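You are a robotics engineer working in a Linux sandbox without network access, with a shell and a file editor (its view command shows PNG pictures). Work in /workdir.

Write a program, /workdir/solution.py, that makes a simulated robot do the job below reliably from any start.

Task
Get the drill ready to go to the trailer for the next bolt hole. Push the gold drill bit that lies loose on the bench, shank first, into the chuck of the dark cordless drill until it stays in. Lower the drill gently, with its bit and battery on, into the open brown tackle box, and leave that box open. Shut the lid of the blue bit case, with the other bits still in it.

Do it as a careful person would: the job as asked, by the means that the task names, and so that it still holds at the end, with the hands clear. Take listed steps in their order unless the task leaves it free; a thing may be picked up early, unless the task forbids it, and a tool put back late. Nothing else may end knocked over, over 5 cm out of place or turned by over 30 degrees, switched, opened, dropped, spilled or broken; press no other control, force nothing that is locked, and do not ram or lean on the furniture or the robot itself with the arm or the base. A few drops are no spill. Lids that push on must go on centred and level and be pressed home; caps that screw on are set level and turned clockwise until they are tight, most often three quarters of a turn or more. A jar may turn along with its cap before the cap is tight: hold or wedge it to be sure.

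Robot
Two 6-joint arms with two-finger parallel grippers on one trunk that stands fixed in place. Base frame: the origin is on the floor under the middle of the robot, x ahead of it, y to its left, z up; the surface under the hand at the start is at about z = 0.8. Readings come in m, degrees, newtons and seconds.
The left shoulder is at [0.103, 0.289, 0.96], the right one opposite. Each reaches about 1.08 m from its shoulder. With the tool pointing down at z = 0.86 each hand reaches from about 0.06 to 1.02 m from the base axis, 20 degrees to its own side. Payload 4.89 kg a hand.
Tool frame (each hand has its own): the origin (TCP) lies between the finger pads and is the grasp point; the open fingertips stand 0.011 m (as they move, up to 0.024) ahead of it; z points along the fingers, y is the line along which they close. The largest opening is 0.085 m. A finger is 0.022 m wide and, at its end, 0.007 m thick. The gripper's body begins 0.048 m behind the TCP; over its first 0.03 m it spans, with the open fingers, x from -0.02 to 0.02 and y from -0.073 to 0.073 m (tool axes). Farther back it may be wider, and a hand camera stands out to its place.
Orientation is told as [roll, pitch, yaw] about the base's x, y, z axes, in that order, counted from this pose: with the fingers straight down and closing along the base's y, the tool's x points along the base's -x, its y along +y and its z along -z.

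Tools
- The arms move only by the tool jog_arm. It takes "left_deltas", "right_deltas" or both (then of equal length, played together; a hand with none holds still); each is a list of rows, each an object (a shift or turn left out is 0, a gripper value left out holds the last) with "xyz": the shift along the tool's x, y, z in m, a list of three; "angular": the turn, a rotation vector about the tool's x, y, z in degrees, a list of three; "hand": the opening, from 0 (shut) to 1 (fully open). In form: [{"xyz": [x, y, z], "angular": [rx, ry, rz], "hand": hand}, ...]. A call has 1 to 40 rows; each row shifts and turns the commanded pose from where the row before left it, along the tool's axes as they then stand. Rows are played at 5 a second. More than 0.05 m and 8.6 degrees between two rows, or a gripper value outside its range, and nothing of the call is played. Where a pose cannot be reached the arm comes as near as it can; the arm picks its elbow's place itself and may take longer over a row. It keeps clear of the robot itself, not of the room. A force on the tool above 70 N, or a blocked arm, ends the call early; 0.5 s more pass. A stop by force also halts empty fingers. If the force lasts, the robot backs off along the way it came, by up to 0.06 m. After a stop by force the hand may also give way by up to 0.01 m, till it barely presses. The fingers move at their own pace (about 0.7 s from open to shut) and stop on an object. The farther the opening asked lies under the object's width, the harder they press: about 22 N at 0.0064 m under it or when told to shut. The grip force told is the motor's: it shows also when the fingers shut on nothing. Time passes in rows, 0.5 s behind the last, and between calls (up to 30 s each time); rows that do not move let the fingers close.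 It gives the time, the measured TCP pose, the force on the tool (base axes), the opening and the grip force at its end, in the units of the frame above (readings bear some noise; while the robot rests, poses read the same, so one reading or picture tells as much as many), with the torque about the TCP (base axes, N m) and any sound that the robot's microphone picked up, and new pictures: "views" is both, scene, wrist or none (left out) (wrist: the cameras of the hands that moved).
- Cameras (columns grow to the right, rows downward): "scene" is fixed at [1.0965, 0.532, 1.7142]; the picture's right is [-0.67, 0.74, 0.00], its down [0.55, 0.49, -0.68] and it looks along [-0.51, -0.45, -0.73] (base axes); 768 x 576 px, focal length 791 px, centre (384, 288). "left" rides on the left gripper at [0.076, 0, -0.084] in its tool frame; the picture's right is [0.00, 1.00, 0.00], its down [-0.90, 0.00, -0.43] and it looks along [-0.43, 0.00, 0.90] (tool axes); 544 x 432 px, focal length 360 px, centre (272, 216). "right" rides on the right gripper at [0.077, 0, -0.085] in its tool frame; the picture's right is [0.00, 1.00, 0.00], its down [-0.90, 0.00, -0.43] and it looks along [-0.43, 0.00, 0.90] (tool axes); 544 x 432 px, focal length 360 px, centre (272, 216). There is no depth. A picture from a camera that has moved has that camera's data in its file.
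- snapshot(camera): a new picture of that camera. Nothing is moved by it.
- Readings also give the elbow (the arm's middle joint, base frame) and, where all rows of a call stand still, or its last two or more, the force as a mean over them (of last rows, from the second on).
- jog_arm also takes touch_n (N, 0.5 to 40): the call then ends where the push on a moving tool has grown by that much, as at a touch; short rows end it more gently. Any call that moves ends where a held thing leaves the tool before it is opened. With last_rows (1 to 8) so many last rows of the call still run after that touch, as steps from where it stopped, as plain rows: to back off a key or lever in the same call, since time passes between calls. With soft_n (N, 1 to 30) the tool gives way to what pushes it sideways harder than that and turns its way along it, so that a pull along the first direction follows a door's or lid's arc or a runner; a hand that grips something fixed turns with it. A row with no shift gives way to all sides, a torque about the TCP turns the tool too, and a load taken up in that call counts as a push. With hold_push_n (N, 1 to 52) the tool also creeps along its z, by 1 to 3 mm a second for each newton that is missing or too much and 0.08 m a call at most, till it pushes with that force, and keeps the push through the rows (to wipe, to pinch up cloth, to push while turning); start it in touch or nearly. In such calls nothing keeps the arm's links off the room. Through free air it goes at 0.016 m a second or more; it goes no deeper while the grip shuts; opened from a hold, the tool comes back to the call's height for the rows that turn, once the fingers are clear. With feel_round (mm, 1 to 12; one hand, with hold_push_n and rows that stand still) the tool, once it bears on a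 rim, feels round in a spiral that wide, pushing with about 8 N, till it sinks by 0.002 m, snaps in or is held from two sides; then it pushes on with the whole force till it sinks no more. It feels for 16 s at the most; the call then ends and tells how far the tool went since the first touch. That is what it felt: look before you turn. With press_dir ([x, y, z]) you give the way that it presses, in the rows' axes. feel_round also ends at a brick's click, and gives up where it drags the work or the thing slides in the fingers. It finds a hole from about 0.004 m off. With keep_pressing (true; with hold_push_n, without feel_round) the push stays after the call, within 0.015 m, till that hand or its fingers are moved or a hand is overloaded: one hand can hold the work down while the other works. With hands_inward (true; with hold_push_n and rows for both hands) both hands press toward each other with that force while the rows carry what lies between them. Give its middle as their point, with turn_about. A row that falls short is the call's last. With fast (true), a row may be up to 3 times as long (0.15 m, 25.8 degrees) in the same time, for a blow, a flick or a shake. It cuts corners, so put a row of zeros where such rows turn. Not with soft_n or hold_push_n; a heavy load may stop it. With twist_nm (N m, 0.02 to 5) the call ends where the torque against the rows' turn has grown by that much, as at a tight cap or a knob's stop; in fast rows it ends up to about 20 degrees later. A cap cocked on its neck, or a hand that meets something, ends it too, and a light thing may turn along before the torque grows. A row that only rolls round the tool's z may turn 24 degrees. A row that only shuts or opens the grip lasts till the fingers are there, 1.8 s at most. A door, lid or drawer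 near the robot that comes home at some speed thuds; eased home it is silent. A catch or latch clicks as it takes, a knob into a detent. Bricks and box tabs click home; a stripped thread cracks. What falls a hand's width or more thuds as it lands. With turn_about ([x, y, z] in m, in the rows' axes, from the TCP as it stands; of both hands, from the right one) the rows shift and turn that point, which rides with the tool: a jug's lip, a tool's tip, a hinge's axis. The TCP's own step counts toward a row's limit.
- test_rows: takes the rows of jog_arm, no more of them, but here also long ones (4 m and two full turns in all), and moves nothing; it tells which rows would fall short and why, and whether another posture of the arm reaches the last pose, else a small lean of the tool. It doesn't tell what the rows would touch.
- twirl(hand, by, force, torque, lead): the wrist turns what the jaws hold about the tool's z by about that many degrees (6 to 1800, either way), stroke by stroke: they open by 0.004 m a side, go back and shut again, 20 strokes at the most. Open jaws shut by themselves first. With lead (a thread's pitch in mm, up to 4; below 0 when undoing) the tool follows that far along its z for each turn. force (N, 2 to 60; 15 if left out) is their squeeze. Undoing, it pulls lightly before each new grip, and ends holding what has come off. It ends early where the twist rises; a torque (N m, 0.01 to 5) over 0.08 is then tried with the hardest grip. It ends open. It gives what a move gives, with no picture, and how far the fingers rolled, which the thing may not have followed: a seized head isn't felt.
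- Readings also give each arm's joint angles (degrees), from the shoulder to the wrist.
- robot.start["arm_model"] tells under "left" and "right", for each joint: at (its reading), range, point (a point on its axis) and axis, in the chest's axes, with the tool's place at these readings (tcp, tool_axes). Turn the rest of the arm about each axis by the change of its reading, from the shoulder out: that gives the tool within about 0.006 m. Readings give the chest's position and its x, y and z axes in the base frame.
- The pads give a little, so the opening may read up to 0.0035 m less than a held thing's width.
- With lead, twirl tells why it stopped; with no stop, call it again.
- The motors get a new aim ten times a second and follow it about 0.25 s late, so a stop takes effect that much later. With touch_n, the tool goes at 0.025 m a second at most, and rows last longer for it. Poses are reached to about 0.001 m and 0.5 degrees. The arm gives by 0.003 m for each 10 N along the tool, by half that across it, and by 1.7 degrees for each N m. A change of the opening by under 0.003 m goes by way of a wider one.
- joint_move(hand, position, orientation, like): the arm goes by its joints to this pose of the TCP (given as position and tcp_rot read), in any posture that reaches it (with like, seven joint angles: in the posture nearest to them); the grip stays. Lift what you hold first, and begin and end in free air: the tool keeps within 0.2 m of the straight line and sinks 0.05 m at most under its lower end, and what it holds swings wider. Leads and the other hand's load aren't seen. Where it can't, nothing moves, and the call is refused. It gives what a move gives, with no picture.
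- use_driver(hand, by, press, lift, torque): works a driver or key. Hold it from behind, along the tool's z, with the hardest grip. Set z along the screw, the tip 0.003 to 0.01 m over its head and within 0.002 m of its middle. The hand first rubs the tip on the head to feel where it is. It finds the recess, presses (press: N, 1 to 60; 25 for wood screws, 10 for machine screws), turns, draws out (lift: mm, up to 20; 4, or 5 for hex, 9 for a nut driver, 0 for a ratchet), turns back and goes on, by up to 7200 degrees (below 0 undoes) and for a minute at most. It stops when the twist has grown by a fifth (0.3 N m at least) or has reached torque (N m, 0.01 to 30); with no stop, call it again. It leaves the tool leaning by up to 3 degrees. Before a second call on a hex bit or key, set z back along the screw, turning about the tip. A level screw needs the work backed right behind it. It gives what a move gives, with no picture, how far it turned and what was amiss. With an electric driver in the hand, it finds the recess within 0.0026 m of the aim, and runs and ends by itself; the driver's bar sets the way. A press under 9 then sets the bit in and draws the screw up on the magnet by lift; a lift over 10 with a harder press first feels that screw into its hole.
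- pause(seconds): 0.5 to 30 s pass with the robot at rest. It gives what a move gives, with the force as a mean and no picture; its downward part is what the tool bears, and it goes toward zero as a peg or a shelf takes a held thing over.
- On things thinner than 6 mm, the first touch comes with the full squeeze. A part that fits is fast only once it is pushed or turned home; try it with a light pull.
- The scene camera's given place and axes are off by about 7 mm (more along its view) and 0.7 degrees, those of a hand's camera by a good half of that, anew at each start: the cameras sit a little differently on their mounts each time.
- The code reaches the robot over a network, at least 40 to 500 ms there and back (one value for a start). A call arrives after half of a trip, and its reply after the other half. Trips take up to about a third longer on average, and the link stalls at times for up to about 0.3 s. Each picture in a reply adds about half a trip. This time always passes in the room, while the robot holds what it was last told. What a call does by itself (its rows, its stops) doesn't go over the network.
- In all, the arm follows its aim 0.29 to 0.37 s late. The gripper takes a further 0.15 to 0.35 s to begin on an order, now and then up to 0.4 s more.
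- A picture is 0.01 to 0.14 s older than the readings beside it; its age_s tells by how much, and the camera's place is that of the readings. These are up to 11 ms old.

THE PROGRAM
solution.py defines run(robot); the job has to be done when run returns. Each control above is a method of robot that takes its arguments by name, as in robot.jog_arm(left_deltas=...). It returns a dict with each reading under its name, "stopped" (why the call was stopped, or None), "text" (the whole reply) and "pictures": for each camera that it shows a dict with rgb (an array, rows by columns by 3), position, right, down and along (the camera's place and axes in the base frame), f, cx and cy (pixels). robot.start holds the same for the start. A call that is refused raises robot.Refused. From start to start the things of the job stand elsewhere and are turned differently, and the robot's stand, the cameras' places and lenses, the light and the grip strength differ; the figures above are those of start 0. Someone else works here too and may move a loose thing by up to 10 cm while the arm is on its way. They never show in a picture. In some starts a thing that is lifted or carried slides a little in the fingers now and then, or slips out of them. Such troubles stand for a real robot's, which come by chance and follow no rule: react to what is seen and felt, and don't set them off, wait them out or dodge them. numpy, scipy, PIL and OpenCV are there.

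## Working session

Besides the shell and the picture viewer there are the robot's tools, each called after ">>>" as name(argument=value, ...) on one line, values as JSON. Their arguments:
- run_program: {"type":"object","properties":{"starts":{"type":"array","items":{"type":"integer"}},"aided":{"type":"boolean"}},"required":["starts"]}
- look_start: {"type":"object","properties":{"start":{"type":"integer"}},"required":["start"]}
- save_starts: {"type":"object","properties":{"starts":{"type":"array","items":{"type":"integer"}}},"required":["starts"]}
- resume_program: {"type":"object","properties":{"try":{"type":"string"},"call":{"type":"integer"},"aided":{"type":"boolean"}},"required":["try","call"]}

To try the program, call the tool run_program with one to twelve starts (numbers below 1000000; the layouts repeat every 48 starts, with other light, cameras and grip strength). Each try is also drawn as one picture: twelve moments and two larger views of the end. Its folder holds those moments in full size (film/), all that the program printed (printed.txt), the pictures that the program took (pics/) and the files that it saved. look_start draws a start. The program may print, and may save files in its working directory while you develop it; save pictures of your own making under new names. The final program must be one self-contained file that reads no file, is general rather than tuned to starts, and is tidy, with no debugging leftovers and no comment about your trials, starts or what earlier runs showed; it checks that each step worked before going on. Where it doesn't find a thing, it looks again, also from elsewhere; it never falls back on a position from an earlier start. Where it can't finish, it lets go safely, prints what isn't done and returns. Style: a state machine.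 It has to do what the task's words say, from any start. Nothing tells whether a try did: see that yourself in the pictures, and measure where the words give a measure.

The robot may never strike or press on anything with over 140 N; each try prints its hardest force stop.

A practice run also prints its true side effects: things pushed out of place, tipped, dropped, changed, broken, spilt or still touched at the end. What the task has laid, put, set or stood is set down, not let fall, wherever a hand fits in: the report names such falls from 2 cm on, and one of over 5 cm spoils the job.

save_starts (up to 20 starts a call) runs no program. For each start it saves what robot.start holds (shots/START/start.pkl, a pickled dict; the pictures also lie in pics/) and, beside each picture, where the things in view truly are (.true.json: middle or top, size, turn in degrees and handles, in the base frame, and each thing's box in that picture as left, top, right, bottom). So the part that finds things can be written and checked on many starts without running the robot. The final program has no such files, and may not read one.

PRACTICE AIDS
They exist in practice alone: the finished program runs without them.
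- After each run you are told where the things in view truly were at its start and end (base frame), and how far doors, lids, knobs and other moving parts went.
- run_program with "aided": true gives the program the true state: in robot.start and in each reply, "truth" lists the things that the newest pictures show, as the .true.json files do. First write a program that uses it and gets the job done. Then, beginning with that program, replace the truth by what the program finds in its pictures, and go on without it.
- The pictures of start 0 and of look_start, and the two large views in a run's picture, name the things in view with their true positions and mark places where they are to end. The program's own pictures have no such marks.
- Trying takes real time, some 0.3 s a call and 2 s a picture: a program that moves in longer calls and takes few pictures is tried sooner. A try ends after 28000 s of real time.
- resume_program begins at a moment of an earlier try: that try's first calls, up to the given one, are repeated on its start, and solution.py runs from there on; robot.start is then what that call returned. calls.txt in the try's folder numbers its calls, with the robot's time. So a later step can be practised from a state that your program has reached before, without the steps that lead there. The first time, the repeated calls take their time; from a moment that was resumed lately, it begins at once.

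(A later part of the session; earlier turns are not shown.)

```bash
cd /workdir && cat src/j_*.py
```

```text
# ======================================================================================
# The job as a state machine: each state is a method that returns the next one.
# ======================================================================================

MOST_SETBACKS, MOST_STEPS = 14, 120
SHUT_ANGLE = 4.0
GIVE = 0.0002  # about how far the arm yields to a newton
PROBES = [apply(turn(EZ, angle), radius * EX) for radius, step in ((0, 360), (0.003, 60), (0.0056, 30))
          for angle in range(0, 360, step)]
LEANING_TIP = np.array([0, -0.004, BIT_LENGTH - CHUCK_DEPTH + 0.001])  # of a bit that is loose in the chuck
BACKWARDS = pose(np.outer(np.arange(6) * -0.01, EZ))
DEEPER = pose(0.005 * EZ)  # a bit that stands free is taken farther from the fingertips than one that lies


class Job(Lookout):
    """`fast`, `stowed` and `shut` tell which of the three steps are done; `way_out` holds, for a hand
    in a tight place, the track by which it leaves."""

    def __init__(self, robot):
        super().__init__(robot)
        self.setbacks, self.way_out = 0, {hand: [] for hand in HANDS}
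        self.take = self.leave = self.bit_plan = None
        self.fumbled = self.snapped = self.fast = self.stowed = self.shut = False

    def run(self):
        state = self.get_ready
        for _ in range(MOST_STEPS):
            try:
                state = state()
            except Exception as trouble:
                print(f"Setback: {trouble}")
                self.setbacks += 1
                state = self.recover
            if state is None or self.setbacks > MOST_SETBACKS + 4:
                break
        self.finish()

    # ---- Getting the picture and deciding ----

    def get_ready(self):
        """Lifts both hands above all that may stand on the bench and opens them."""
        for hand in HANDS:
            self.lead(hand, [pose((SAFE_HEIGHT - self.tool(hand)[2, 3]) * EZ) @ self.tool(hand)], 1.0)
            self.grip(hand, FULL_OPENING)
        return self.survey

    def survey(self):
        """Finds all things anew, and with them how much of the job is done."""
        hands, self.stowed = self.free_hands(), False
        if self.scene is None:
            views = self.explore(LOOKOUTS[0] + LOOKOUTS[1 + self.setbacks % 2] * (self.setbacks > 0))
        else:
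            views = self.look_round(hands, LOOKOUTS[0])
        missing = set(self.locate_all(hands, views)) - {"bit"}
        if self.load is not None:
            return self.decide
        if missing:
            self.scene, self.setbacks = None, self.setbacks + 2
            raise Setback("not found: " + ", ".join(missing))
        self.scene = replace(self.scene, fitted=self.scene.bit is None and self.sees_bit_in_chuck(views))
        if self.fast and not self.scene.fitted:
            self.fast = False
            raise Setback("the bit is not seen in the chuck")
        self.stowed = self.fast and self.boxed("drill")
        return self.decide

    def decide(self):
        """Chooses the next step. What is still in a hand after a setback is first set down.
        Where no step is found, the arms may pass things a little more closely the next time."""
        giving_up = self.setbacks >= MOST_SETBACKS
        if self.holds("bit"):
            return self.lay_bit_down
        if self.holds("drill"):
            self.leave = self.scene.best_leaving(self.take, self.fumbled or giving_up)
            return self.carry_drill
        self.park(*HANDS)
        if giving_up or (self.stowed and self.shut):
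            return None
        if self.stowed:
            return self.shut_case
        if self.scene.fitted and not self.fast and self.scene.drill.rest == ON_BACK:
            return self.retake_bit
        self.setbacks += 4 * (self.scene.bit is None and not self.scene.fitted)
        move = self.scene.best_move()
        if move is not None:
            self.take, self.leave = move
            return self.take_drill
        self.bit_plan = self.scene.best_bit_grasp()[1] if self.scene.drill.rest == ON_BACK else None
        if self.bit_plan is None:
            self.scene = replace(self.scene, margin=max(self.scene.margin - 0.002, LEAST_ARM_MARGIN))
            raise Setback("no way to go on was found")
        return self.pick_bit

    def recover(self):
        """Sees whether the load is still held and backs out of where the trouble was. Later plans avoid
        that place, until trouble with both hands parked shows that no other plan is left."""
        if self.load is not None:
            self.force(self.load.hand)
            if self.opening(self.load.hand) < (0.02 if self.holds("drill") else 0.004):
                self.load = None
        if self.scene is not None:
            away = [(hand, self.tool(hand)) for hand in HANDS if gap(self.tool(hand), PARKED[hand])[0] > 0.05]
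            self.scene = replace(self.scene, mishaps=(*self.scene.mishaps, *away) if away else ())
        for hand in HANDS:
            try:
                self.back_out(hand, touch_n=14)
            finally:
                self.way_out[hand] = []
        return self.get_ready if self.scene is None else self.survey

    def enter(self, hand, track):
        """Goes down a track that leads away from a tight place, and keeps it as the way out."""
        self.way_out[hand] = track
        self.glide(hand, track[::-1])

    def back_out(self, hand, touch_n=8):
        """Leaves a tight place by the way that was kept for it."""
        if len(self.way_out[hand]):
            self.glide(hand, self.rest_of(hand, self.way_out[hand]), touch_n + DRILL_WEIGHT * self.holds("drill"))
        self.way_out[hand] = []

    # ---- The bit ----

    def pick_bit(self):
        """Pinches the lying bit, after two close looks on the way down to it."""
        hand, track = self.bit_plan
        planned = self.scene.bit
        self.grip(hand, BIT_OPENING)
        self.go(hand, track[-1])
        view = self.look(hand)
        self.check_scene(other_hand(hand), [view])
        for lowest in (1, 0):
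            bit = refined(self.scene.bit, [view], self.hulls_but("bit"), reaches=(14, 8, 4, 3))
            self.note(shank_first(bit, [view], self.hulls_but("bit")))
            if bit.support < LEAST_SUPPORT or shift_between(self.scene.bit, planned) > 0.015:
                raise Setback("the bit does not lie as it was taken to")
            way = self.scene.bit.frame @ inverse(planned.frame) @ track
            self.way_out[hand] = way
            self.glide(hand, way[:0:-1] if lowest else way[1::-1])
            self.settle(hand, way[lowest])
            view = self.look(hand) if lowest else None
        self.pinch_bit(hand, inverse(self.tool(hand)) @ self.scene.bit.frame)
        self.back_out(hand)
        return self.present_bit

    def pinch_bit(self, hand, held):
        """Shuts the fingers on the bit, which they centre between them."""
        self.grip(hand, 0)
        if not 0.005 < self.opening(hand) < 0.013:
            self.grip(hand, BIT_OPENING)
            raise Setback("the fingers missed the bit")
        self.load = Load(hand, "bit", pose(-held[1, 3] * EY) @ held)

    def lay_bit_down(self):
        """Puts the bit back on the bench, from where it can be taken with a known hold."""
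        hand = self.load.hand
        self.park(other_hand(hand))
        track = self.scene.best_bit_place(hand, self.load.pose)
        if track is None:
            raise Setback("there is no place for the bit")
        self.go(hand, track[-1])
        self.enter(hand, track[1:])
        self.follow(hand, [pose(-0.002 * EZ) @ track[0]], step=0.002, touch_n=3)
        self.grip(hand, 0.013, BIT_OPENING)
        self.load = None
        self.back_out(hand)
        return self.survey

    def present_bit(self):
        """Brings the bit's shank in front of the chuck."""
        hand, axis = self.load.hand, self.scene.drill.frame[:3, 2]
        self.park(other_hand(hand))
        cost, tool = self.scene.best_insertion(hand, self.load.pose, self.tool(hand))
        if not np.isfinite(cost):
            raise Setback("the chuck is out of reach")
        self.go(hand, pose(STAND_OFF * axis) @ tool)
        self.check_scene(other_hand(hand), [self.look(hand)])
        return self.insert_bit

    def find_chuck(self, idle):
        """The chuck's pose, from slanting views of its hole that lie far apart."""
        drill, views = self.scene.drill.frame, []

        def cost_of(rays):
            level = [unit(np.cross(ray, drill[:3, 2])) for ray in (rays, *[view.frame[:3, 2] for view in views])]
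            off_slant = np.maximum(np.abs(rays @ drill[:3, 2] + 0.76) - 0.12, 0)
            return 25 * off_slant + sum(5 * np.abs(level[0] @ earlier) for earlier in level[1:])

        for count in range(4):
            views += self.look_at(idle, drill[:3, 3], cost_of)
            chuck = centred_on_hole(drill, views)
            if count and chuck is not None:
                return chuck
        raise Setback("the chuck's hole is not seen")

    def insert_bit(self):
        """Lowers the shank into the chuck; where it lands on the rim, it lifts it and tries a little beside."""
        hand = self.load.hand
        chuck = self.find_chuck(other_hand(hand))
        self.park(other_hand(hand))
        axis, clear, rim = chuck[:3, 2], 0.018, 0.0
        mouth = aimed(chuck[:3, 3], axis, self.load_frame()[:3, 0]) @ inverse(self.load.pose)
        self.enter(hand, raised(mouth, [clear, STAND_OFF], axis))
        for aside in PROBES:
            aim = pose(chuck[:3, :3] @ aside) @ mouth
            self.settle(hand, pose(clear * axis) @ aim)
            self.way_out[hand] = raised(aim, np.arange(-0.03, STAND_OFF, 0.01), axis)
            if not self.follow(hand, [pose(-(CHUCK_DEPTH + 0.008) * axis) @ aim], step=0.002, touch_n=3):
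                raise Setback("the bit went past the chuck")
            self.push_in(hand, axis, 4.5, steps=25)
            height = (self.tool(hand) - aim)[:3, 3] @ axis
            if rim - height > CHUCK_DEPTH / 2:
                return self.press_bit
            rim = max(rim, height)
            clear = rim + 0.006
            self.follow(hand, [pose((clear - height) * axis) @ self.tool(hand)], step=0.003)
        raise Setback("the bit missed the chuck's mouth")

    def push_in(self, hand, axis, newtons, steps):
        """Inches against an axis, giving way to side forces, up to a force or a snap; tells whether it snapped."""
        side = np.zeros(3)
        for _ in range(steps):
            force = self.inch(hand, -0.0012 * axis + GIVE * side)
            side = force - (force @ axis) * axis
            if "snap" in self.reading["text"] or force @ axis > newtons:
                break
        return "snap" in self.reading["text"]

    def retake_bit(self):
        """Takes hold of a bit that stands in the chuck but has not been tried there."""
        held = inverse(bit_grasps(BIT_RESTS[0])[0][0] @ DEEPER) @ BIT_RESTS[0]
        loose = replace(self.scene, fitted=False)
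        options = {hand: loose.best_insertion(hand, held, self.tool(hand)) for hand in HANDS}
        hand = min(HANDS, key=lambda hand: options[hand][0])
        track = pose(-CHUCK_DEPTH * loose.drill.frame[:3, 2]) @ options[hand][1] @ BACKWARDS
        self.grip(hand, BIT_OPENING)
        self.go(hand, track[-1])
        self.enter(hand, track)
        self.pinch_bit(hand, held)
        self.scene, self.snapped = loose, False
        return self.try_bit

    def press_bit(self):
        """Pushes the bit home, unless it slides through the fingers first."""
        hand, axis = self.load.hand, self.scene.drill.frame[:3, 2]
        self.way_out[hand] = raised(self.tool(hand), np.arange(0, 0.07, 0.01), axis)
        self.snapped = self.push_in(hand, axis, 20, steps=8)
        return self.try_bit if self.snapped else self.press_tip

    def press_tip(self):
        """Lets go of the bit, presses on its tip with the side of the shut fingers and takes hold again."""
        hand, held, drill = self.load.hand, self.load.pose, self.scene.drill.frame
        holding, axis = self.tool(hand), drill[:3, 2]
        on_tip = pose(apply(drill, LEANING_TIP + PAD_HALF_WIDTH * EZ), holding[:3, :3]) @ pose(-0.006 * EZ)
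        self.grip(hand, BIT_OPENING)
        self.load, track = None, line(holding, pose(0.02 * axis) @ on_tip)
        self.way_out[hand] = track
        self.glide(hand, track)
        self.grip(hand, 0)
        if not self.follow(hand, [pose(-0.006 * axis) @ on_tip], step=0.002, touch_n=3):
            raise Setback("the fingers missed the bit's tip")
        self.snapped = self.push_in(hand, axis, 20, steps=12)
        self.follow(hand, track[-1:], step=0.003)
        self.grip(hand, BIT_OPENING)
        self.enter(hand, [holding @ DEEPER, *track])
        self.pinch_bit(hand, inverse(DEEPER) @ held)
        return self.try_bit

    def try_bit(self):
        """Tries the bit with a light pull, a firmer one if no snap was heard, and lets go of it."""
        hand, axis = self.load.hand, self.scene.drill.frame[:3, 2]
        self.way_out[hand] = raised(self.tool(hand), np.arange(0, 0.07, 0.01), axis)
        deepest = self.tool(hand)[:3, 3]
        while self.inch(hand, 0.001 * axis) @ axis > (-1.8 if self.snapped else -3.5):
            if (self.tool(hand)[:3, 3] - deepest) @ axis > 0.006:
                raise Setback("the bit does not stay in the chuck")
        self.inch(hand, -0.001 * axis)
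        self.grip(hand, BIT_OPENING)
        self.load, self.fast, self.scene = None, True, replace(self.scene, bit=None, fitted=True)
        self.way_out[hand] = self.tool(hand) @ BACKWARDS
        self.back_out(hand)
        return self.survey

    # ---- The drill ----

    def take_drill(self):
        """Grips the drill's handle, clear of the trigger, and lifts it."""
        hand, grip = self.take.hand, self.take.grip
        self.grip(hand, grip.opening)
        self.go(hand, self.take.empty[-1])
        views = self.check_scene(other_hand(hand), [self.look(hand)])
        self.note(refined(self.scene.drill, views, self.hulls_but("drill"), reaches=(6, 4, 3), firmness=5))
        self.take = take = least([self.scene.hold(hand, grip, self.scene.drill), (50, self.take)])[1]
        self.enter(hand, take.empty)
        self.settle(hand, take.empty[0])
        self.grip(hand, 0)
        if abs(self.opening(hand) - grip.width) > 0.006:
            self.grip(hand, grip.opening)
            raise Setback("the fingers missed the drill's handle")
        self.load, self.way_out[hand], self.fumbled = Load(hand, "drill", inverse(grip.tool)), take.loaded, False
        self.back_out(hand)
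        if self.force(hand)[2] > -0.6 * DRILL_WEIGHT:
            raise Setback("the drill did not come up")
        return self.carry_drill

    def carry_drill(self):
        """Brings the drill over its new place and makes sure that this is still free."""
        hand = self.load.hand
        self.park(other_hand(hand))
        self.go(hand, self.leave.loaded[-1])
        self.check_scene(other_hand(hand))
        self.allow_for_slide(hand, self.leave)
        return self.set_drill_down

    def allow_for_slide(self, hand, leave):
        """Tells by the torque how far the drill may have slid sideways in the fingers, and shifts the way down
        to where the arm and the drill, slid or not, have the most room."""
        tool = self.tool(hand)
        taken = tool @ inverse(leave.grip.tool)
        felt = tool[:3, 3] + np.cross(self.reading[hand + "_torque"], EZ) / DRILL_WEIGHT
        slid = (felt - apply(taken, DRILL_BALANCE)) * (1, 1, 0)
        if np.linalg.norm(slid) > 0.007:
            either = np.vstack([self.scene.drill_spheres(inverse(tool) @ pose(by) @ taken) for by in (0 * slid, slid)])
            space = self.scene.space(hand, leave.grip.width, skip=["drill"], low=True, load=either)
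            shifts = pose(np.outer(np.linspace(0, -1, 7), slid))
            released = self.scene.space(hand, leave.grip.opening, skip=["drill"], low=True, shunned=leave.drill.blocks)
            room = np.minimum(space.room_at(shifts[:, None] @ leave.loaded).min(axis=1),
                              released.room_at(shifts[:, None] @ leave.empty).min(axis=1))
            shift = shifts[room.argmax()]
            self.leave = replace(leave, empty=shift @ leave.empty, loaded=shift @ leave.loaded)

    def set_drill_down(self):
        """Lowers the drill until its weight is off the hand, and only then lets go. It may touch down
        early, as it may have slid in the fingers."""
        hand, leave, self.fumbled = self.load.hand, self.leave, True
        self.enter(hand, leave.loaded[5:])
        self.way_out[hand] = leave.loaded
        self.follow(hand, [*leave.loaded[4::-1], pose(-0.012 * EZ) @ leave.loaded[0]], step=0.002, touch_n=5)
        if not any(self.inch(hand, -0.0012 * EZ)[2] > -1.5 for _ in range(60)):
            raise Setback("nothing took the drill's weight")
        self.grip(hand, *np.linspace(leave.grip.width + 0.002, leave.grip.opening, 5))
        self.load, self.way_out[hand] = None, leave.empty
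        self.note(leave.drill)
        self.back_out(hand)
        return self.survey

    # ---- The case ----

    def shut_case(self):
        """Pushes the lid over, then feels and looks that it lies flat on the case."""
        case = self.scene.case
        tracks, own = lid_tracks(case)
        costs = np.array([own + shortage(self.scene.space(hand, 0, skip=["case"], touched=case.blocks[:1])
                                         .room_at(tracks).min(axis=1)) for hand in HANDS])
        if not np.isfinite(costs.min()):
            raise Setback("the case's lid is out of reach")
        h, k = np.unravel_index(costs.argmin(), costs.shape)
        hand, track = HANDS[h], tracks[k]
        self.grip(hand, 0)
        self.go(hand, track[0])
        self.check_scene(other_hand(hand), [self.look(hand)])
        self.enter(hand, track[2::-1])
        self.way_out[hand] = track[::-1]
        self.glide(hand, track[3:-1], touch_n=8)
        self.follow(hand, [pose(-0.006 * EZ) @ track[-1]], step=0.002, touch_n=5)
        height = self.tool(hand)[2, 3] - track[-1][2, 3]
        self.way_out[hand] = raised(self.tool(hand), [0, 0.04, 0.08])
        self.note(Thing("case", (*case.place[:3], 0.0)))
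        self.back_out(hand)
        self.grip(hand, FULL_OPENING)
        following = self.survey()
        self.shut = abs(height) < 0.004 and abs(self.scene.case.place[3]) < SHUT_ANGLE
        if not self.shut:
            raise Setback("the case's lid is not shut")
        return following

    # ---- The end ----

    def finish(self):
        """Sets down, right where it is, what could not be put anywhere else, and tells how far the job got."""
        if self.load is not None:
            hand, start = self.load.hand, self.tool(self.load.hand)
            if self.follow(hand, [pose((BENCH_Z - start[2, 3]) * EZ) @ start], step=0.005, touch_n=8):
                self.grip(hand, FULL_OPENING if self.holds("drill") else BIT_OPENING)
                self.follow(hand, [self.tool(hand) @ pose(-0.08 * EZ)], step=0.005, touch_n=8)
        done = {"put the bit into the chuck": self.fast, "lower the drill into the box": self.stowed,
                "shut the bit case": self.shut}
        undone = [step for step, is_done in done.items() if not is_done]
        print("Not done: " + "; ".join(undone) + "." if undone else "The job is done.")


def run(robot):
    Job(robot).run()
```

```bash
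cd /workdir && cat src/i_*.py
```

```text
# ======================================================================================
# Looking and getting about: keeps the scene up to date and moves the arms through it.
# ======================================================================================

UNEXPLORED = [block((0.3, -0.7, 0.6), (1.5, 0.7, 1.0)), block((0.45, -0.55, 0.6), (1.5, 0.12, 1.31))]
SAFE_HEIGHT = 1.36
SLIDE = 0.035  # how much lower than it was taken the drill may come to hang
# Places to look from, as (x, y, z, yaw, pitch) of the left hand; each further round takes the next ones.
LOOKOUTS = [[(0.58, 0.40, 1.36, -80, 0), (0.48, 0.06, 1.36, 10, 0)],
            [(0.34, 0.14, 1.36, -20, -8), (0.68, 0.20, 1.37, -40, 15)],
            [(0.42, 0.28, 1.42, -60, -15), (0.76, 0.20, 1.37, -10, 28)]]
LEAST_SUPPORT, FAIR_SUPPORT, GOOD_SUPPORT = 0.4, 0.6, 0.7
LEAST_BIT_SCORE, LEAST_BIT_SIGN = 0.3, 0.085


@dataclass(frozen=True)
class Load:
    """What a hand holds, and that thing's pose in the tool frame."""

    hand: str
    kind: str
    pose: np.ndarray


def shift_between(one, other):
    """How far the farthest corner of a thing lies from its counterpart."""
    return np.linalg.norm(np.vstack(one.hulls) - np.vstack(other.hulls), axis=1).max()


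class Lookout(Driver):
    """Knows the scene (None until it is explored) and the load, if a hand holds one."""

    def __init__(self, robot):
        super().__init__(robot)
        self.cameras = {hand: Camera(given_mount(robot.start["pictures"][hand], self.tool(hand))) for hand in HANDS}
        self.scene, self.load = None, None

    def holds(self, kind):
        return self.load is not None and self.load.kind == kind

    def free_hands(self):
        return [hand for hand in HANDS if self.load is None or self.load.hand != hand]

    def load_frame(self):
        return self.tool(self.load.hand) @ self.load.pose

    def space(self, hand):
        """The room for one arm as things stand, with what either hand holds."""
        partner, options = other_hand(hand), {}
        if self.scene is None:
            return Space(hand, UNEXPLORED + grown(arm_blocks(partner, self.tool(partner)), ARMS_APART),
                         self.opening(hand))
        if self.load is not None:
            drill = self.holds("drill")
            if self.load.hand == hand:
                options["load"] = carried(self.scene.drill_spheres() if drill else BIT_SPHERES, self.load.pose)
            else:
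                options["extra"] = moved(BLOCKS[self.load.kind], self.load_frame()) + moved(
                    [BIT_BLOCK] * self.scene.fitted, self.load_frame() @ SEATED)
            options["skip"] = ["drill"] * drill
        return self.scene.space(hand, self.opening(hand), self.tool(partner), **options)

    def route(self, space, goal):
        """A path for a hand, or None. Where that can be done, the bit is carried over the bare bench,
        and the drill about level and so high that it may slide down in the fingers."""
        ends = np.array([self.tool(space.hand), goal])

        def rule(measure, enough, slack):
            wanted = min(enough, *measure(ends)) - slack
            return lambda tools: measure(tools) > wanted

        if space.hand in self.free_hands():
            return space.path(*ends)
        if self.holds("drill"):
            rules = [rule(lambda tools: space.room_at(pose(-SLIDE * EZ) @ tools), 0.018, 0.008),
                     rule(lambda tools: tools[:, :3, 2] @ -EZ, np.cos(np.radians(30)), 0.1)]
        else:
            middle = apply(self.load.pose, BIT_LENGTH / 2 * EZ)
            rules = [rule(lambda tools: self.scene.over_bench(apply(tools, middle)), 0.06, 0.008)]
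        path = space.path(*ends, (0.03, 0.01), rules)
        return space.path(*ends) if path is None else path

    def travel(self, hand, goal):
        """Moves a hand to a pose through free air, feeling its way where it is tight; tells whether there is a way."""
        if np.all(np.less(gap(self.tool(hand), goal), (0.002, 1))):
            return True
        space = self.space(hand)
        path = self.route(space, goal)
        if path is None:
            return False
        pace = 1.0 if hand in self.free_hands() else 0.6
        tight = binary_dilation(space.room_at(path) < 0.02, iterations=3)
        for stretch in np.split(np.arange(len(path)), 1 + np.nonzero(np.diff(tight))[0]):
            if tight[stretch[0]]:
                self.lead(hand, path[stretch], 0.12, step=0.01, angle=3, touch_n=6)
            else:
                self.lead(hand, path[stretch], step=0.04 * pace, angle=7.5 * pace)
        return True

    def go(self, hand, goal):
        if not self.travel(hand, goal):
            raise Setback(f"no way for the {hand} hand")

    def park(self, *hands):
        for hand in [hand for hand in hands if not self.travel(hand, PARKED[hand])]:
            self.go(hand, PARKED[hand])

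    def look(self, hand):
        partner = other_hand(hand)
        self.reading = self.robot.pause(seconds=0.5)
        picture = self.robot.snapshot(camera=hand)["pictures"][hand]
        view = View(self.cameras[hand], picture, self.opening(hand),
                    arm_hulls(partner, self.tool(partner), self.opening(partner)))
        self.drift[hand] = view.tool @ inverse(self.tool_as_read(hand))
        return view

    def look_round(self, hands, places):
        """Views from where the hands park and from further places high over the bench."""
        views = []
        self.park(*hands)
        for hand in hands:
            views.append(self.look(hand))
            for place in places:
                if self.travel(hand, hand_over(hand, *place)):
                    views.append(self.look(hand))
            self.park(hand)
        return views

    def look_at(self, hand, target, cost_of):
        """A close and unhindered view of a point, as a list of one or none; `cost_of` rates lines of sight."""
        options = itertools.product((0.26, 0.36, 0.5), range(0, 360, 15), (5, 20, 35, 50, 65))
        distance, bearing, tilt = np.array(list(options)).T
        sights = turn(EZ, bearing) @ turn(EY, -tilt) @ aimed((0, 0, 0), -EZ, EY)
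        cameras = pose(target) @ sights @ pose(-np.outer(distance, EZ))
        tools, eyes = cameras @ inverse(CAMERA_MOUNT), cameras[:, :3, 3]
        partner = other_hand(hand)
        arm = arm_hulls(partner, self.tool(partner), self.opening(partner))
        walls = [corners(solid) for solid in self.scene.box.blocks + self.scene.case.blocks[1:]]
        costs = 10 * distance + cost_of(cameras[:, :3, 2]) + shortage(self.space(hand).room_at(tools) - 0.025)
        for aside in 0.02 * np.vstack([np.eye(3), -np.eye(3)]):
            costs += 3 * blocked(target + aside, eyes, arm + walls) + blocked(target + aside, 2 * target - eyes, arm)
        for k in np.argsort(costs)[:6]:
            if np.isfinite(costs[k]) and self.travel(hand, tools[k]):
                return [self.look(hand)]
        return []

    def look_down_on(self, hands, thing):
        """Close views from straight above a thing's place."""
        views, target = [], np.array([*thing.place[:2], BOX_RIM - 0.02])
        for hand in hands:
            views += self.look_at(hand, target, lambda rays: 20 * (1 + rays[:, 2]))
            self.park(hand)
        return views

    def sees_bit_in_chuck(self, views):
        """Whether the bit stands in the chuck; where the views do not show it, the hands take closer ones."""
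        drill, others, close = self.scene.drill.frame, self.hulls_but("drill"), []

        def cost_of(rays):
            return 8 * np.abs(rays @ drill[:3, 2]) + sum(6 * (rays @ view.frame[:3, 2]) ** 8 for view in close)

        def seen():
            return any(bit_sign(drill, view, others) > LEAST_BIT_SIGN for view in views + close)

        for hand in HANDS * 2:
            if not seen():
                close += self.look_at(hand, apply(drill, 0.06 * EZ), cost_of)
                self.park(hand)
        return seen()

    def hulls_but(self, kind):
        """The hulls of what may hide a thing."""
        scene = self.scene
        things = [thing for thing in (scene.wood, scene.case) if thing.kind != kind]
        hulls = [hull for thing in things for hull in thing.hulls]
        hulls += [] if kind == "box" else [corners(solid) for solid in scene.box.blocks]
        frame = self.load_frame() if self.holds("drill") else scene.drill.frame
        return hulls + ([] if kind == "drill" else [apply(frame, hull) for hull in DRILL_HULLS])

    def loose_kinds(self):
        """The things that stand free and may be moved by someone else."""
        return [kind for kind in ["box", "case", "drill"] + ["bit"] * (not self.scene.fitted) if not self.holds(kind)]

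    def boxed(self, kind):
        """Whether a thing is taken to lie in the box, whose walls hide much of it."""
        thing = getattr(self.scene, kind)
        return kind in ("drill", "bit") and thing is not None and not self.holds(kind) and bool(
            self.scene.in_box(thing.frame, HANDLE_MIDDLE if kind == "drill" else BIT_LENGTH / 2 * EZ))

    def note(self, thing):
        self.scene = replace(self.scene, **{thing.kind: thing})

    def explore(self, places):
        """Calibrates the cameras and finds the large things from scratch; gives the views taken for it."""
        self.cameras = {hand: Camera(camera.given) for hand, camera in self.cameras.items()}
        calibration, views = Calibration(self.cameras.values()), self.look_round(HANDS, places)
        for camera in self.cameras.values():
            own = [view for view in views if view.camera is camera]
            camera.cast = colour_cast(own)
            calibration.add_fingers(own)
        calibration.solve()
        things = [find("wood", views)]
        for kind in ("box", "case", "drill"):
            things.append(find(kind, views, things[0], [hull for thing in things for hull in thing.hulls]))
        self.scene = Scene(**{thing.kind: thing for thing in things})
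        on_bench = self.hulls_but("wood") + self.scene.box.hulls
        for view in views:
            calibration.add_bench(view, bare_bench(view, self.scene.wood, on_bench))
        calibration.solve()
        for thing in things:
            self.note(refined(thing, views, self.hulls_but(thing.kind)))
        if min(self.scene.wood.support, self.scene.box.support) < LEAST_SUPPORT:
            self.scene = None
            raise Setback("the bench and the box are not plainly seen")
        return views

    def locate_bit(self, views):
        """Notes where the loose bit lies in the views, and tells whether it was seen."""
        others, drill = self.hulls_but("bit"), self.scene.drill
        standing = [apply(drill.frame @ SEATED, BIT_HULL)] * (drill.rest == ON_BACK)
        bit, score = find_bit(views, self.scene.wood, others + standing)
        bit = replace(bit, rest=int(self.scene.in_box(bit.frame, BIT_LENGTH / 2 * EZ)))
        bit = shank_first(refined(bit, views, others, reaches=(5, 3, 3)), views, others)
        self.scene = replace(self.scene, bit=bit if score > LEAST_BIT_SCORE else None)
        return self.scene.bit is not None

    def locate(self, kind, views, enough):
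        """Notes where a thing is in the views, and tells whether enough of its outline was seen."""
        if kind == "bit":
            return self.locate_bit(views)
        known, others = getattr(self.scene, kind), self.hulls_but(kind)
        thing = refined(known, views, others)
        if thing.support < (LEAST_SUPPORT if self.boxed(kind) else GOOD_SUPPORT):
            thing = find(kind, views, self.scene.wood, others, [thing])
        if thing.support < (LEAST_SUPPORT if self.boxed(kind) else enough):
            return False
        near = refined(known, views, others, reaches=(4, 3), firmness=5)
        if known.support > GOOD_SUPPORT and near.support > 0.8 * thing.support and shift_between(known, near) < 0.008:
            thing = replace(near, support=known.support)
        self.note(thing)
        return True

    def locate_all(self, hands, views):
        """Adds views from more and more places until all loose things are seen; gives the kinds that are not."""
        missing = self.loose_kinds()
        for places in LOOKOUTS:
            if places is not LOOKOUTS[0]:
                views += self.look_round(hands, places)
            if places is LOOKOUTS[1] or any(self.boxed(kind) for kind in missing):
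                views += self.look_down_on(hands, self.scene.box)
            if places is LOOKOUTS[1] and "drill" in missing and not self.boxed("drill"):
                views += self.look_down_on(hands, self.scene.drill)
            enough = LEAST_SUPPORT if places is LOOKOUTS[-1] else FAIR_SUPPORT
            missing = [kind for kind in missing if not self.locate(kind, views, enough)]
            if not missing:
                break
        return missing

    def in_place(self, kind, views):
        """Whether the views agree with where a thing is taken to be, or cannot tell."""
        thing = getattr(self.scene, kind)
        if thing is None:
            return True
        others = self.hulls_but(kind)
        if sum(len(outline(view, thing.hulls, others)[0]) for view in views) < 20:
            return True
        seen = refined(thing, views, others, reaches=(6, 4, 3), firmness=1)
        return seen.support > LEAST_SUPPORT and shift_between(thing, seen) < 0.012

    def check_scene(self, idle, views=()):
        """Has the idle hand make sure that nothing has been moved; gives the views taken for it."""
        views = [*views, self.look(idle)]
        doubtful = [kind for kind in self.loose_kinds() if not self.boxed(kind) and not self.in_place(kind, views)]
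        if doubtful:
            before = self.scene
            self.locate_all([idle], views + self.look_round([idle], LOOKOUTS[0]))
            for kind in doubtful:
                now = getattr(self.scene, kind)
                if now is None or shift_between(getattr(before, kind), now) > 0.012:
                    raise Setback(f"the {kind} is no longer where it was")
        return views
```

```bash
cd /workdir && cat src/g_*.py
```

```text
# ======================================================================================
# Finding things: a coarse search by colour among voxels, then a fit of outlines to edges.
# ======================================================================================

WORK_CORNER, WORK_SIZE = np.array([0.10, -0.60]), np.array([1.15, 1.25])
PLACE_STEPS = np.array([0.001, 0.001, 0.3, 0.5])


@dataclass(frozen=True)
class Thing:
    """A thing on the bench. `place` is (x, y, yaw), and for the case also its lid's angle;
    `rest` tells how it lies; `support` is the share of its outline that was seen."""

    kind: str
    place: tuple
    rest: int = 0
    support: float = 0.0

    @property
    def frame(self):
        return placed(self.place[:3]) @ RESTS.get(self.kind, [np.eye(4)])[self.rest]

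    @property
    def hulls(self):
        own = case_hulls(self.place[3]) if self.kind == "case" else HULLS[self.kind]
        frame = self.frame
        return [apply(frame, hull) for hull in own]

    @property
    def blocks(self):
        return moved(case_blocks(self.place[3]) if self.kind == "case" else BLOCKS[self.kind], self.frame)


RESTS = {"drill": DRILL_RESTS, "bit": BIT_RESTS}
HULLS = {"wood": BOARD_HULLS, "box": BOX_HULLS, "drill": DRILL_HULLS, "bit": [BIT_HULL]}
BLOCKS = {"wood": BENCH_BLOCKS, "box": BOX_BLOCKS, "drill": DRILL_BLOCKS + [DRILL_HANDLE], "bit": [BIT_BLOCK]}
FORMS = {"wood": [Thing("wood", (0, 0, 0))], "box": [Thing("box", (0, 0, 0))],
         "case": [Thing("case", (0, 0, 0, angle)) for angle in (112, 60, 0)],
         "drill": [Thing("drill", (0, 0, 0), rest) for rest in range(len(DRILL_RESTS))]}


def depth_in(hulls, points):
    """About how far points lie inside the union of hulls; below zero outside."""
    planes = [ConvexHull(hull).equations for hull in hulls]
    return np.max([-(points @ p[:, :3].T + p[:, 3]).max(axis=-1) for p in planes], axis=0)


def evidence(view, kind):
    """For each pixel, how much its colour speaks for and against a thing. Other things, which
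    may stand in front of it, count for little."""
    shares, shown = view.shares, 1 - view.hidden
    bare = shares["floor"] + shares["bench"]
    return shares[kind] * shown, (bare + 0.3 * (1 - bare - shares[kind])) * shown


def working_end(wood, cell, size):
    """The cells of the floor plan that lie on the end of the bench where the work is done."""
    cells = np.pad(WORK_CORNER + cell * np.indices(size).T, ((0, 0), (0, 0), (0, 1)))
    return np.all(np.abs(apply(inverse(wood.frame), cells)[..., :2] - (0.25, -0.45)) < (0.40, 0.45), axis=-1)


def candidates(kind, views, wood, cell=0.01):
    """The places, best first, where a thing's shape is best filled with its colour in all views;
    once the bench is known, only those on its working end."""
    size = tuple(np.round(WORK_SIZE / cell).astype(int).tolist())
    top = max(hull[:, 2].max() for hull in FORMS[kind][0].hulls)
    levels = BENCH_Z + 0.01 + (top - BENCH_Z) * np.array([0, 0.1, 0.22, 0.36, 0.55, 0.8])
    volume = np.zeros((len(levels), 2) + size[::-1], np.float32)
    for view in views:
        images = [cv2.GaussianBlur(image * (view.descent > 0.1), (0, 0), 2) for image in evidence(view, kind)]
        for layer, z in zip(volume, levels):
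            if view.frame[2, 3] > z + 0.03:
                layer += view.from_above(images, (*WORK_CORNER, z), cell, size)[0]
    volume = (volume[:, 0] + 0.03) / (volume[:, 0] + 2 * volume[:, 1] + 0.3)
    volume *= 1 if wood is None else working_end(wood, cell, size)
    found = []
    for form in FORMS[kind]:
        reach = int(min(0.5, max(np.linalg.norm(hull[:, :2], axis=1).max() for hull in form.hulls)) / cell) + 5
        x, y = np.meshgrid(*[cell * np.arange(-reach, reach + 1)] * 2)
        depth = np.array([depth_in(form.hulls, np.dstack([x, y, np.full_like(x, z)])) for z in levels])
        within = np.hypot(x, y) < cell * reach
        inside, around = within & (depth > -0.005), within & (depth < -0.012) & (depth > -0.04)
        kernels = (inside / inside.sum() - around / around.sum()).astype(np.float32)
        for yaw in np.arange(-180, 180, 7.5) if wood else np.arange(-90, 90, 3.0):
            spin = cv2.getRotationMatrix2D((reach, reach), -yaw, 1)
            scores = sum(cv2.filter2D(layer, -1, cv2.warpAffine(kernel, spin, x.shape), borderType=cv2.BORDER_CONSTANT)
                         for layer, kernel in zip(volume, kernels) if kernel.any())
            _, score, _, at = cv2.minMaxLoc(scores)
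            found.append((score, replace(form, place=(*WORK_CORNER + cell * np.array(at), yaw, *form.place[3:]))))
    distinct = []
    for _, thing in sorted(found, key=lambda pair: -pair[0]):
        if not any(thing.rest == other.rest and thing.place[3:] == other.place[3:]
                   and np.all(np.less(gap(thing.frame, other.frame), (0.08, 25))) for other in distinct):
            distinct.append(thing)
    return distinct


def on_edges(points, ends, shares):
    """The spots that lie given shares of the way between pairs of numbered points."""
    return points[ends[:, 0]] * (1 - shares) + points[ends[:, 1]] * shares


def outline(view, hulls, others, spacing=5):
    """Even points on the visible outline of hulls: for each, the two corners that it lies between
    (numbered through all hulls), its share of the way, and its outward normal in the picture."""
    points = np.vstack(hulls)
    pixels, ahead = view.project(points), apply(inverse(view.frame), points)[:, 2] > 0.03
    ends, shares, first = [np.zeros((0, 2), int)], [np.zeros(0)], 0
    for hull in hulls:
        own = first + np.nonzero(ahead[first:first + len(hull)])[0]
        ring = own[cv2.convexHull(pixels[own].astype(np.float32), returnPoints=False)[:, 0]] if len(own) > 2 else []
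        for a, b in zip(ring, np.roll(ring, -1)):
            count = min(200, int(np.linalg.norm(pixels[a] - pixels[b]) / spacing + 0.6))
            ends.append(np.tile((a, b), (count, 1)))
            shares.append((np.arange(count) + 0.5) / max(count, 1))
        first += len(hull)
    ends, shares = np.vstack(ends), np.concatenate(shares)[:, None]
    spots = on_edges(points, ends, shares)
    at = view.project(spots)
    normals = unit(pixels[ends[:, 1]] - pixels[ends[:, 0]])[:, ::-1] * (1, -1)
    keep = view.shows(at, 5) & (sample(view.mask(hulls), at + 2.5 * normals) == 0)
    keep &= sample(cv2.dilate(view.hidden, np.ones((7, 7), np.uint8)), at) == 0
    keep[keep] = ~blocked(view.frame[:3, 3], spots[keep], others)
    return ends[keep], shares[keep], at[keep], normals[keep]


def blocked(eye, points, hulls):
    """Whether a hull stands between the eye and each point."""
    out = np.zeros(len(points), bool)
    for hull in hulls:
        planes = ConvexHull(hull).equations
        height, rate = planes[:, :3] @ eye + planes[:, 3], (points - eye) @ planes[:, :3].T + 1e-12
        enters = np.where(rate < 0, -height / rate, 0).max(axis=1, initial=0)
        out |= enters < np.where(rate > 0, -height / rate, 0.98).min(axis=1, initial=0.98)
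    return out


def edges(view, share, pixels, normals, reach):
    """Along each normal, how far off a sharp edge with more of a surface inside than outside lies,
    and how plain it is, from 0 to 1."""
    steps = np.arange(-reach - 3, reach + 3.1, 0.5)
    spots = pixels[:, None] + steps[:, None] * normals[:, None]
    tint = np.stack([sample(view.tint[..., k], spots) for k in range(3)], axis=-1) * (1, 3, 3)
    sharp = np.linalg.norm(tint[:, 7:-5] - tint[:, 5:-7], axis=-1)
    own = sample(share, spots)
    drop = (own[:, :-12] + own[:, 2:-10] - own[:, 10:-2] - own[:, 12:]) / 2
    strength = sharp * np.maximum(drop + 0.1 * own[:, :-12], 0)
    nearness = 1 - 0.5 * (steps[6:-6] / reach) ** 2
    return peak_of(strength * nearness, steps[6:-6]), np.minimum(strength.max(axis=1) / 0.03, 1)


def fit_outline(hulls_of, values, views, share_of, others=(), reaches=(14, 8, 4, 3), firmness=0.02):
    """Moves hulls, which `hulls_of` gives for values of about a millimetre's effect each, until
    their outline lies on the edges in the views. Gives the values and the share that lies on edges."""
    values, first = np.array(values, float), np.array(values, float)
    for reach in reaches:
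        marks = []
        for view in views:
            ends, shares, pixels, normals = outline(view, hulls_of(values), others)
            off, plain = edges(view, share_of(view), pixels, normals, reach)
            marks.append((view, ends, shares, pixels + off[:, None] * normals, normals, plain))

        def offsets(trial):
            points = np.vstack(hulls_of(trial))
            return np.concatenate([np.sum((view.project(on_edges(points, ends, shares)) - found) * normals, axis=1)
                                   for view, ends, shares, found, normals, _ in marks])

        off, plain = offsets(values), np.concatenate([mark[-1] for mark in marks])
        if len(off) < 12:
            return values, 0.0
        slopes = np.column_stack([offsets(values + step) - off for step in np.eye(len(values))])
        change = np.zeros(len(values))
        for scale in np.linspace(reach, 0.25 * reach, 6):
            weighed = slopes.T * plain / (1 + ((off + slopes @ change) / scale) ** 2) ** 2
            change = -np.linalg.solve(weighed @ slopes + firmness * np.eye(len(values)),
                                      weighed @ off + firmness * (values - first))
        values = values + change
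    return values, float(np.mean(plain * (np.abs(off + slopes @ change) < 2)))


def refined(thing, views, others, **options):
    """A thing with its place fitted to the views; `others` are hulls that may hide it."""
    steps = PLACE_STEPS[:len(thing.place)]
    values, support = fit_outline(lambda v: replace(thing, place=tuple(v * steps)).hulls, thing.place / steps,
                                  views, lambda view: view.shares[thing.kind], others, **options)
    return replace(thing, place=tuple(values * steps), support=support)


def find(kind, views, wood=None, others=(), hints=()):
    """The place of a thing whose outline best holds its colour and lies on edges in the views."""
    balances = [cv2.resize(np.subtract(*evidence(view, kind)), None, fx=0.25, fy=0.25, interpolation=cv2.INTER_AREA)
                for view in views]

    def filling(thing):
        hulls = thing.hulls
        return sum(balance[view.mask(hulls, 4) > 0].sum() for view, balance in zip(views, balances))

    def best_filled(thing):
        best = (filling(thing), thing)
        for step in ((0.04, 0.04, 12), (0.02, 0.02, 6), (0.01, 0.01, 3)):
            moves = np.vstack([np.diag(step), -np.diag(step)])
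            moves[:, :2] = moves[:, :2] @ placed(thing.place[:3])[:2, :2].T
            for _ in range(12):
                near = [replace(thing, place=(*(best[1].place[:3] + move), *thing.place[3:])) for move in moves]
                better = max([best] + [(filling(other), other) for other in near], key=lambda pair: pair[0])
                if better is best:
                    break
                best = better
        return best[1]

    rough = candidates(kind, views, wood)[:4]
    if kind in ("box", "wood"):
        rough = [best_filled(thing) for thing in rough]
    if kind == "box":
        x, y, yaw = max(rough, key=filling).place
        rough += [best_filled(Thing(kind, (x, y, yaw + quarter))) for quarter in (90, 180, 270)]
    options = [refined(thing, views, others) for thing in sorted(rough, key=filling)[-4:]] + list(hints)
    return max(options, key=lambda thing: thing.support * max(filling(thing), 1))


def bare_bench(view, wood, hulls):
    """The pixels that show the bench top itself."""
    covered = cv2.dilate(view.mask(hulls + wood.hulls) | view.hidden, np.ones((7, 7), np.uint8))
    return view.mask([apply(wood.frame, BENCH_TOP)]) & (1 - covered)


def find_bit(views, wood, others, cell=0.002):
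    """The place on the bench that looks most like a golden bar, and how much it stands out."""
    size = tuple(np.round(WORK_SIZE / cell).astype(int).tolist())
    corner = (*WORK_CORNER, BENCH_Z + BIT_RADIUS)
    total, weight = np.zeros((2,) + size[::-1], np.float32)
    for view in views:
        bare = (bare_bench(view, wood, others) * view.descent ** 3).astype(np.float32)
        (golden, valid), _ = view.from_above([view.shares["bit"], bare], corner, cell, size)
        around = cv2.GaussianBlur(golden * valid, (0, 0), 6) / (cv2.GaussianBlur(valid, (0, 0), 6) + 1e-6)
        valid /= (view.frame[2, 3] - BENCH_Z) ** 2
        total += (golden - around) * valid
        weight += valid
    golden = total / (weight + 0.05) * working_end(wood, cell, size)
    x, y = np.meshgrid(*[cell * np.arange(-46, 47)] * 2)
    found = []
    for yaw in range(0, 180, 4):
        along, across = np.abs(apply(turn(EZ, -yaw), np.dstack([x, y, 0 * x]))).transpose(2, 0, 1)[:2]
        bar = np.clip((BIT_RADIUS - across) / cell + 0.5, 0, 1)
        inside, beyond = bar * (along < BIT_LENGTH / 2), bar * (along > BIT_LENGTH / 2 + 0.004) * (along < 0.09)
        beside = (along < BIT_LENGTH / 2) * (across > 0.007) * (across < 0.013)
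        kernel = inside / inside.sum() - 0.6 * beside / beside.sum() - 0.4 * beyond / beyond.sum()
        _, score, _, at = cv2.minMaxLoc(cv2.filter2D(golden, -1, kernel.astype(np.float32)))
        found.append((score, (*WORK_CORNER + cell * np.array(at), yaw)))
    score, place = max(found)
    return Thing("bit", place), score


def fluting(view, bit, start, end):
    """How much the brightness changes along a stretch of the bit: much on its flutes, little on its shank."""
    axis = apply(bit, np.linspace(start, end, 40)[:, None] * EZ)
    across = unit(np.cross(bit[:3, 2], axis[0] - view.frame[:3, 3]))
    pixels = view.project(axis + np.linspace(-0.6, 0.6, 5)[:, None, None] * BIT_RADIUS * across)
    seen = np.log(sample(grey(view.rgb, 0.5), pixels))
    return np.abs(seen[:, 4:] - seen[:, :-4]).mean()


def shank_first(bit, views, others):
    """The bit, turned end for end if its flutes are seen where its shank should be."""
    lead = 0.0
    for sign, stretch in ((1, (0.078, 0.110)), (-1, (0.006, 0.038))):
        spots = apply(bit.frame, np.outer(np.linspace(*stretch, 5), EZ))
        seen = [fluting(view, bit.frame, *stretch) for view in views if in_sight(view, spots, others).all()]
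        lead += sign * (np.mean(seen) if seen else 0.1)
    return bit if lead >= 0 else replace(bit, place=tuple(np.add(bit.place, (0, 0, 180))))


def in_sight(view, points, others):
    pixels = view.project(points)
    return view.shows(pixels) & (sample(view.hidden, pixels) == 0) & ~blocked(view.frame[:3, 3], points, others)


def bit_sign(drill, view, others):
    """How much yellower a view is where a bit would stand out of the chuck than on both sides of
    that line; zero if the view does not show it from the side."""
    spots = apply(drill, np.outer(np.linspace(0.015, 0.085, 16), EZ))
    across = np.cross(unit(spots[8] - view.frame[:3, 3]), drill[:3, 2])
    spots = spots[in_sight(view, spots, others)]
    if len(spots) < 8 or np.linalg.norm(across) < 0.3:
        return 0.0
    lines = spots + np.linspace(-0.02, 0.02, 41)[:, None, None] * unit(across)
    blue = sample(view.tint[..., 2], view.project(lines))
    return np.median(np.minimum(blue[:-18], blue[18:]) - blue[9:-9], axis=1).max()


def hole_in(view, chuck):
    """Where in the plane of the chuck's mouth a view shows its black hole, and how plainly."""
    steps = np.arange(-24, 25) * 0.0005
    middles = np.array(list(itertools.product(steps, steps, [0.001])))
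    image = np.log(grey(view.rgb, 0.6))
    disc, ring = (sample(image, view.project(apply(chuck, middles[:, None] + spindle((0, inner), (0, outer)))))
                  for inner, outer in ((0.0015, 0.0035), (0.0063, 0.008)))
    ring = np.minimum(ring, np.median(ring, axis=1, keepdims=True))
    contrast = ring.mean(axis=1) - ring.std(axis=1) / 2 - disc.mean(axis=1)
    return apply(chuck, middles[contrast.argmax()]), contrast.max()


def centred_on_hole(chuck, views):
    """The chuck's pose, shifted to where the lines of sight to its hole meet; None if no view shows it."""
    axis = chuck[:3, 2]
    weight, pull = 0.05 * np.eye(3) + 0.5 * np.outer(axis, axis), np.zeros(3)
    for view in views:
        hole, contrast = hole_in(view, chuck)
        ray = unit(hole - view.frame[:3, 3])
        if contrast > 0.25 and ray @ axis < -0.35:
            across = np.eye(3) - np.outer(ray, ray)
            weight, pull = weight + across, pull + across @ (hole - chuck[:3, 3])
    return pose(np.linalg.solve(weight, pull)) @ chuck if pull.any() else None
```

```bash
cd /workdir && ls; ls runs 2>/dev/null | tail -5; ls -d */071* 2>/dev/null; cat tmp/q1.py; echo ------; cat tmp/q8.py; echo -----; cat tmp/q2.py; echo ----; cat tmp/q5.py; echo ----; cat tools/mk.sh; cat tools/dev3.py
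```

```text
pics
runs
shots
solution.py
src
start0
tmp
tools
070_start929841
071_start480003
071_start480004
071_start480033
071_start929841
runs/071_start480003
runs/071_start480004
runs/071_start480033
runs/071_start929841
exec(open('/workdir/tools/vt.py').read())
exec(open('/workdir/src/i_lookout.py').read())
exec('def why'+open('/workdir/tools/off.py').read().split('def why')[1])
np.set_printoptions(precision=3,suppress=True,linewidth=200)
def drill_at(chuck,turned):
    for yaw in (turned,turned+90,turned+180,turned-90):
        d=Thing('drill',(0,0,yaw)); v=apply(d.frame,HANDLE_MIDDLE)[:2]-d.frame[:2,3]
        if unit(np.append(v,0))@np.array([np.sin(np.radians(turned)),-np.cos(np.radians(turned)),0])>0.9: break
    return Thing('drill',(*(np.array(chuck)-apply(d.frame,(0,0,-0.025))[:2]),yaw))
th,bit=layout(33); c=apply(bit,0.058*EZ); S0=Scene(bit=Thing('bit',(c[0],c[1],135.)),**th)
S=replace(S0,bit=None,fitted=True,drill=drill_at((0.562,0.188),-36))
if __name__=='__main__':
    for k,t in th.items(): print(k,np.array(t.place),t.rest)
    print(S.drill.place)
    st=S.stowings(); print('stow',{h:st[h][0] for h in st})
    for h in HANDS:
        c,H=S.hold(h,FRONT_GRIP,S.drill); print(h,c,len(H.empty),len(H.loaded),joints_for(h,H.empty[:1]))
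        sp=S.space(h,FRONT_GRIP.opening,skip=['drill'],low=True); print('  ',why(sp,H.empty[0]),why(sp,H.empty[-1])); print('  ',sp.gaps(joints_for(h,H.empty[[0,-1]])))
    tk=S.takes(); print([(float(c),t.hand,t.grip is FRONT_GRIP) for c,t in tk])
    r=S.best_restaging(tk,st); print('restage',r[0], r[1] and r[1][1].drill.place)
    m=S.best_move(); print('move',m and (m[0].hand,m[0].drill.place,m[1].drill.place))
------
__name__='x'
exec(open('/workdir/tmp/q1.py').read())
def truth_frame(T):
    c=T['drill chuck']; a=unit(c['axis']); return a
for f in sorted(glob.glob('runs/07[1-9]*/log.pkl')+glob.glob('runs/0[56]*/log.pkl')):
    try: L=pickle.load(open(f,'rb'))
    except Exception: continue
    cur=None
    for e in L:
        if not isinstance(e,dict): break
        if e.get('kind')=='state':
            if e['name']=='set_drill_down':
                s=pickle.loads(e['state'])
                try: lv=s['leave'][1]; F=lv['loaded'][0]@inverse(lv['grip'][1]['tool'])
                except Exception: continue
                roll=np.degrees(np.arcsin(F[2,0]))
                cur=None
                if lv['drill'][1]['rest']==0 and abs(roll)>10: cur=(F,roll); print(f[5:-8],e['n'],'planned roll %.0f'%roll,end=' true:'); last=None
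            elif cur and e['name']=='decide': cur=None; print()
        if cur and e.get('kind')=='call':
            for t in e['r'].get('truth') or []:
                if t['name']=='drill chuck':
                    side=unit(cur[0][:3,0]*(1,1,0)); a=unit(np.array(t['axis'])); r=round(-np.degrees(np.arctan2(a@side,a[2])))
                    if r!=last: print(' [%d] %d'%(e['n'],r),end=''); last=r
    if cur: print()
P=apply(DRILL_RESTS[0],np.vstack(DRILL_HULLS)); G=apply(DRILL_RESTS[0],DRILL_BALANCE)
from scipy.optimize import minimize_scalar
print('height of the balance point by roll',[(r,round(1000*minimize_scalar(lambda p:(lambda R:apply(R,G)[2]-apply(R,P)[:,2].min())(turn(EY,r)@turn(EX,p)),bounds=(-15,15),method='bounded').fun,1)) for r in (0,7,10,13,16,18,21,24,28)])
-----
__name__='x'
exec(open('/workdir/tmp/q1.py').read())
rng=np.random.default_rng(0)
for s in [int(a) for a in sys.argv[1:]] or range(48):
    L=layout(s)
    if L is None: print(s,'no layout'); continue
    th,bit=L; S=Scene(fitted=True,**th)
    st=S.stowings(); c0=min(st[h][0] for h in HANDS)
    if c0>9 or len(sys.argv)>1:
        cs=[]
        for _ in range(8):
            T=replace(S,box=replace(S.box,place=tuple(np.array(S.box.place)+rng.normal(0,1,3)*(0.003,0.003,0.7))))
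            cs.append(min(v[0] for v in T.stowings().values()))
        print(s,np.array(S.box.place),[round(float(st[h][0]),1) for h in HANDS],np.round(np.sort(cs),0),flush=True)
----
__name__='x'
exec(open('/workdir/tmp/q1.py').read())
rng=np.random.default_rng(0)
for s in (33,4,35,25,23):
    th,bit=layout(s); S=Scene(fitted=True,**th); cs=[]
    for _ in range(30 if s==33 else 10):
        T=replace(S,box=replace(S.box,place=tuple(np.array(S.box.place)+rng.normal(0,1,3)*(0.003,0.003,0.7))))
        for m in (8,6,4,2):
            c=min(v[0] for v in replace(T,margin=m/1000).stowings().values())
            if np.isfinite(c): break
        cs.append('%.0f'%c+('@%d'%m if m<8 else ''))
    print(s,*cs,flush=True)
th,bit=layout(33); S=Scene(**th); sp=S.space('left',0.085,skip=['drill']); sp.low=sp.low-30
for q in ([11,80,6.3,7.4,75.4,-0.5],[11,78,10.5,9.6,75.4,-0.5]):
    q=np.array([q],float); L=forward('left',q)[1]
    print('bare gap to the backboard block',sphere_gaps(L[:,3:],LINK_RADII[3:],S.wood.blocks[1:2]).min(),'room',sp.room(q))
----
#!/bin/bash
# "mk.sh dev" builds the program with the logging harness, "mk.sh" the plain one
cd /workdir
python - "$1" <<'PY'
import glob,sys,re,ast
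src='\n\n'.join(open(f).read().rstrip('\n')+'\n' for f in sorted(glob.glob('src/[a-z]_*.py')))
if sys.argv[1]=='dev':
    job=src[src.index('class Job('):]
    names=[n for n in re.findall(r'    def (\w+)\(self\):',job) if re.search(r'self\.%s\b(?!\()'%n,job)]
    src+='\nSTATES=%r\n'%names+open('tools/dev2.py').read()
ast.parse(src); open('solution.py','w').write(src)
PY

# ---- faked moves: the belief about a thing is shifted, as if the thing had been moved after it was seen ----
_TODO={'loose':['drill','bit'],'fitted':['drill'],'stowed':['case'],'carry':['box']}
def _fake(s,kind):
    rnd=np.random.default_rng(int(abs(s.robot.start['left_position'][0])*1e4)+s.robot.n)
    S=s.scene; t=getattr(S,kind)
    if t is None: return
    for _ in range(200):
        a=rnd.uniform(0,2*np.pi); r=rnd.uniform(0.03,0.10); p=list(t.place); p[0]+=r*np.cos(a); p[1]+=r*np.sin(a); p[2]+=rnd.uniform(-20,20)*(kind in('bit','drill'))
        n=replace(t,place=tuple(p)); pts=np.vstack(n.hulls)
        others=S.wood.blocks[1:]+[b for k in ('box','case','drill','bit') if k!=kind and getattr(S,k) is not None and not s.holds(k) and not (k=='drill' and s.stowed) for b in getattr(S,k).blocks]
        w=apply(inverse(S.wood.frame),pts[pts[:,2]<0.83])
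        if sphere_gaps(pts[None],np.zeros(len(pts)),others).min()>0.015 and w[:,0].min()>0.01 and not (kind!='box' and S.in_box(n.frame,(0,0,0))):
            s.note(n); print('   FAKE',kind,np.subtract(p,t.place)*([1000,1000,1,1][:len(p)])); return
    print('   FAKE none for',kind)
_decide=Job.decide
def _decide_faked(s):
    q=_TODO['stowed' if s.stowed else 'fitted' if s.scene.fitted else 'loose']
    if q and s.load is None: _fake(s,q.pop(0))
    return _decide(s)
Job.decide=_decide_faked
_carry=Job.carry_drill
def _carry_faked(s):
    if s.scene.fitted and _TODO['carry']:
        _fake(s,_TODO['carry'].pop()); s.leave=s.scene.best_leaving(s.take,False)
    return _carry(s)
Job.carry_drill=_carry_faked
```

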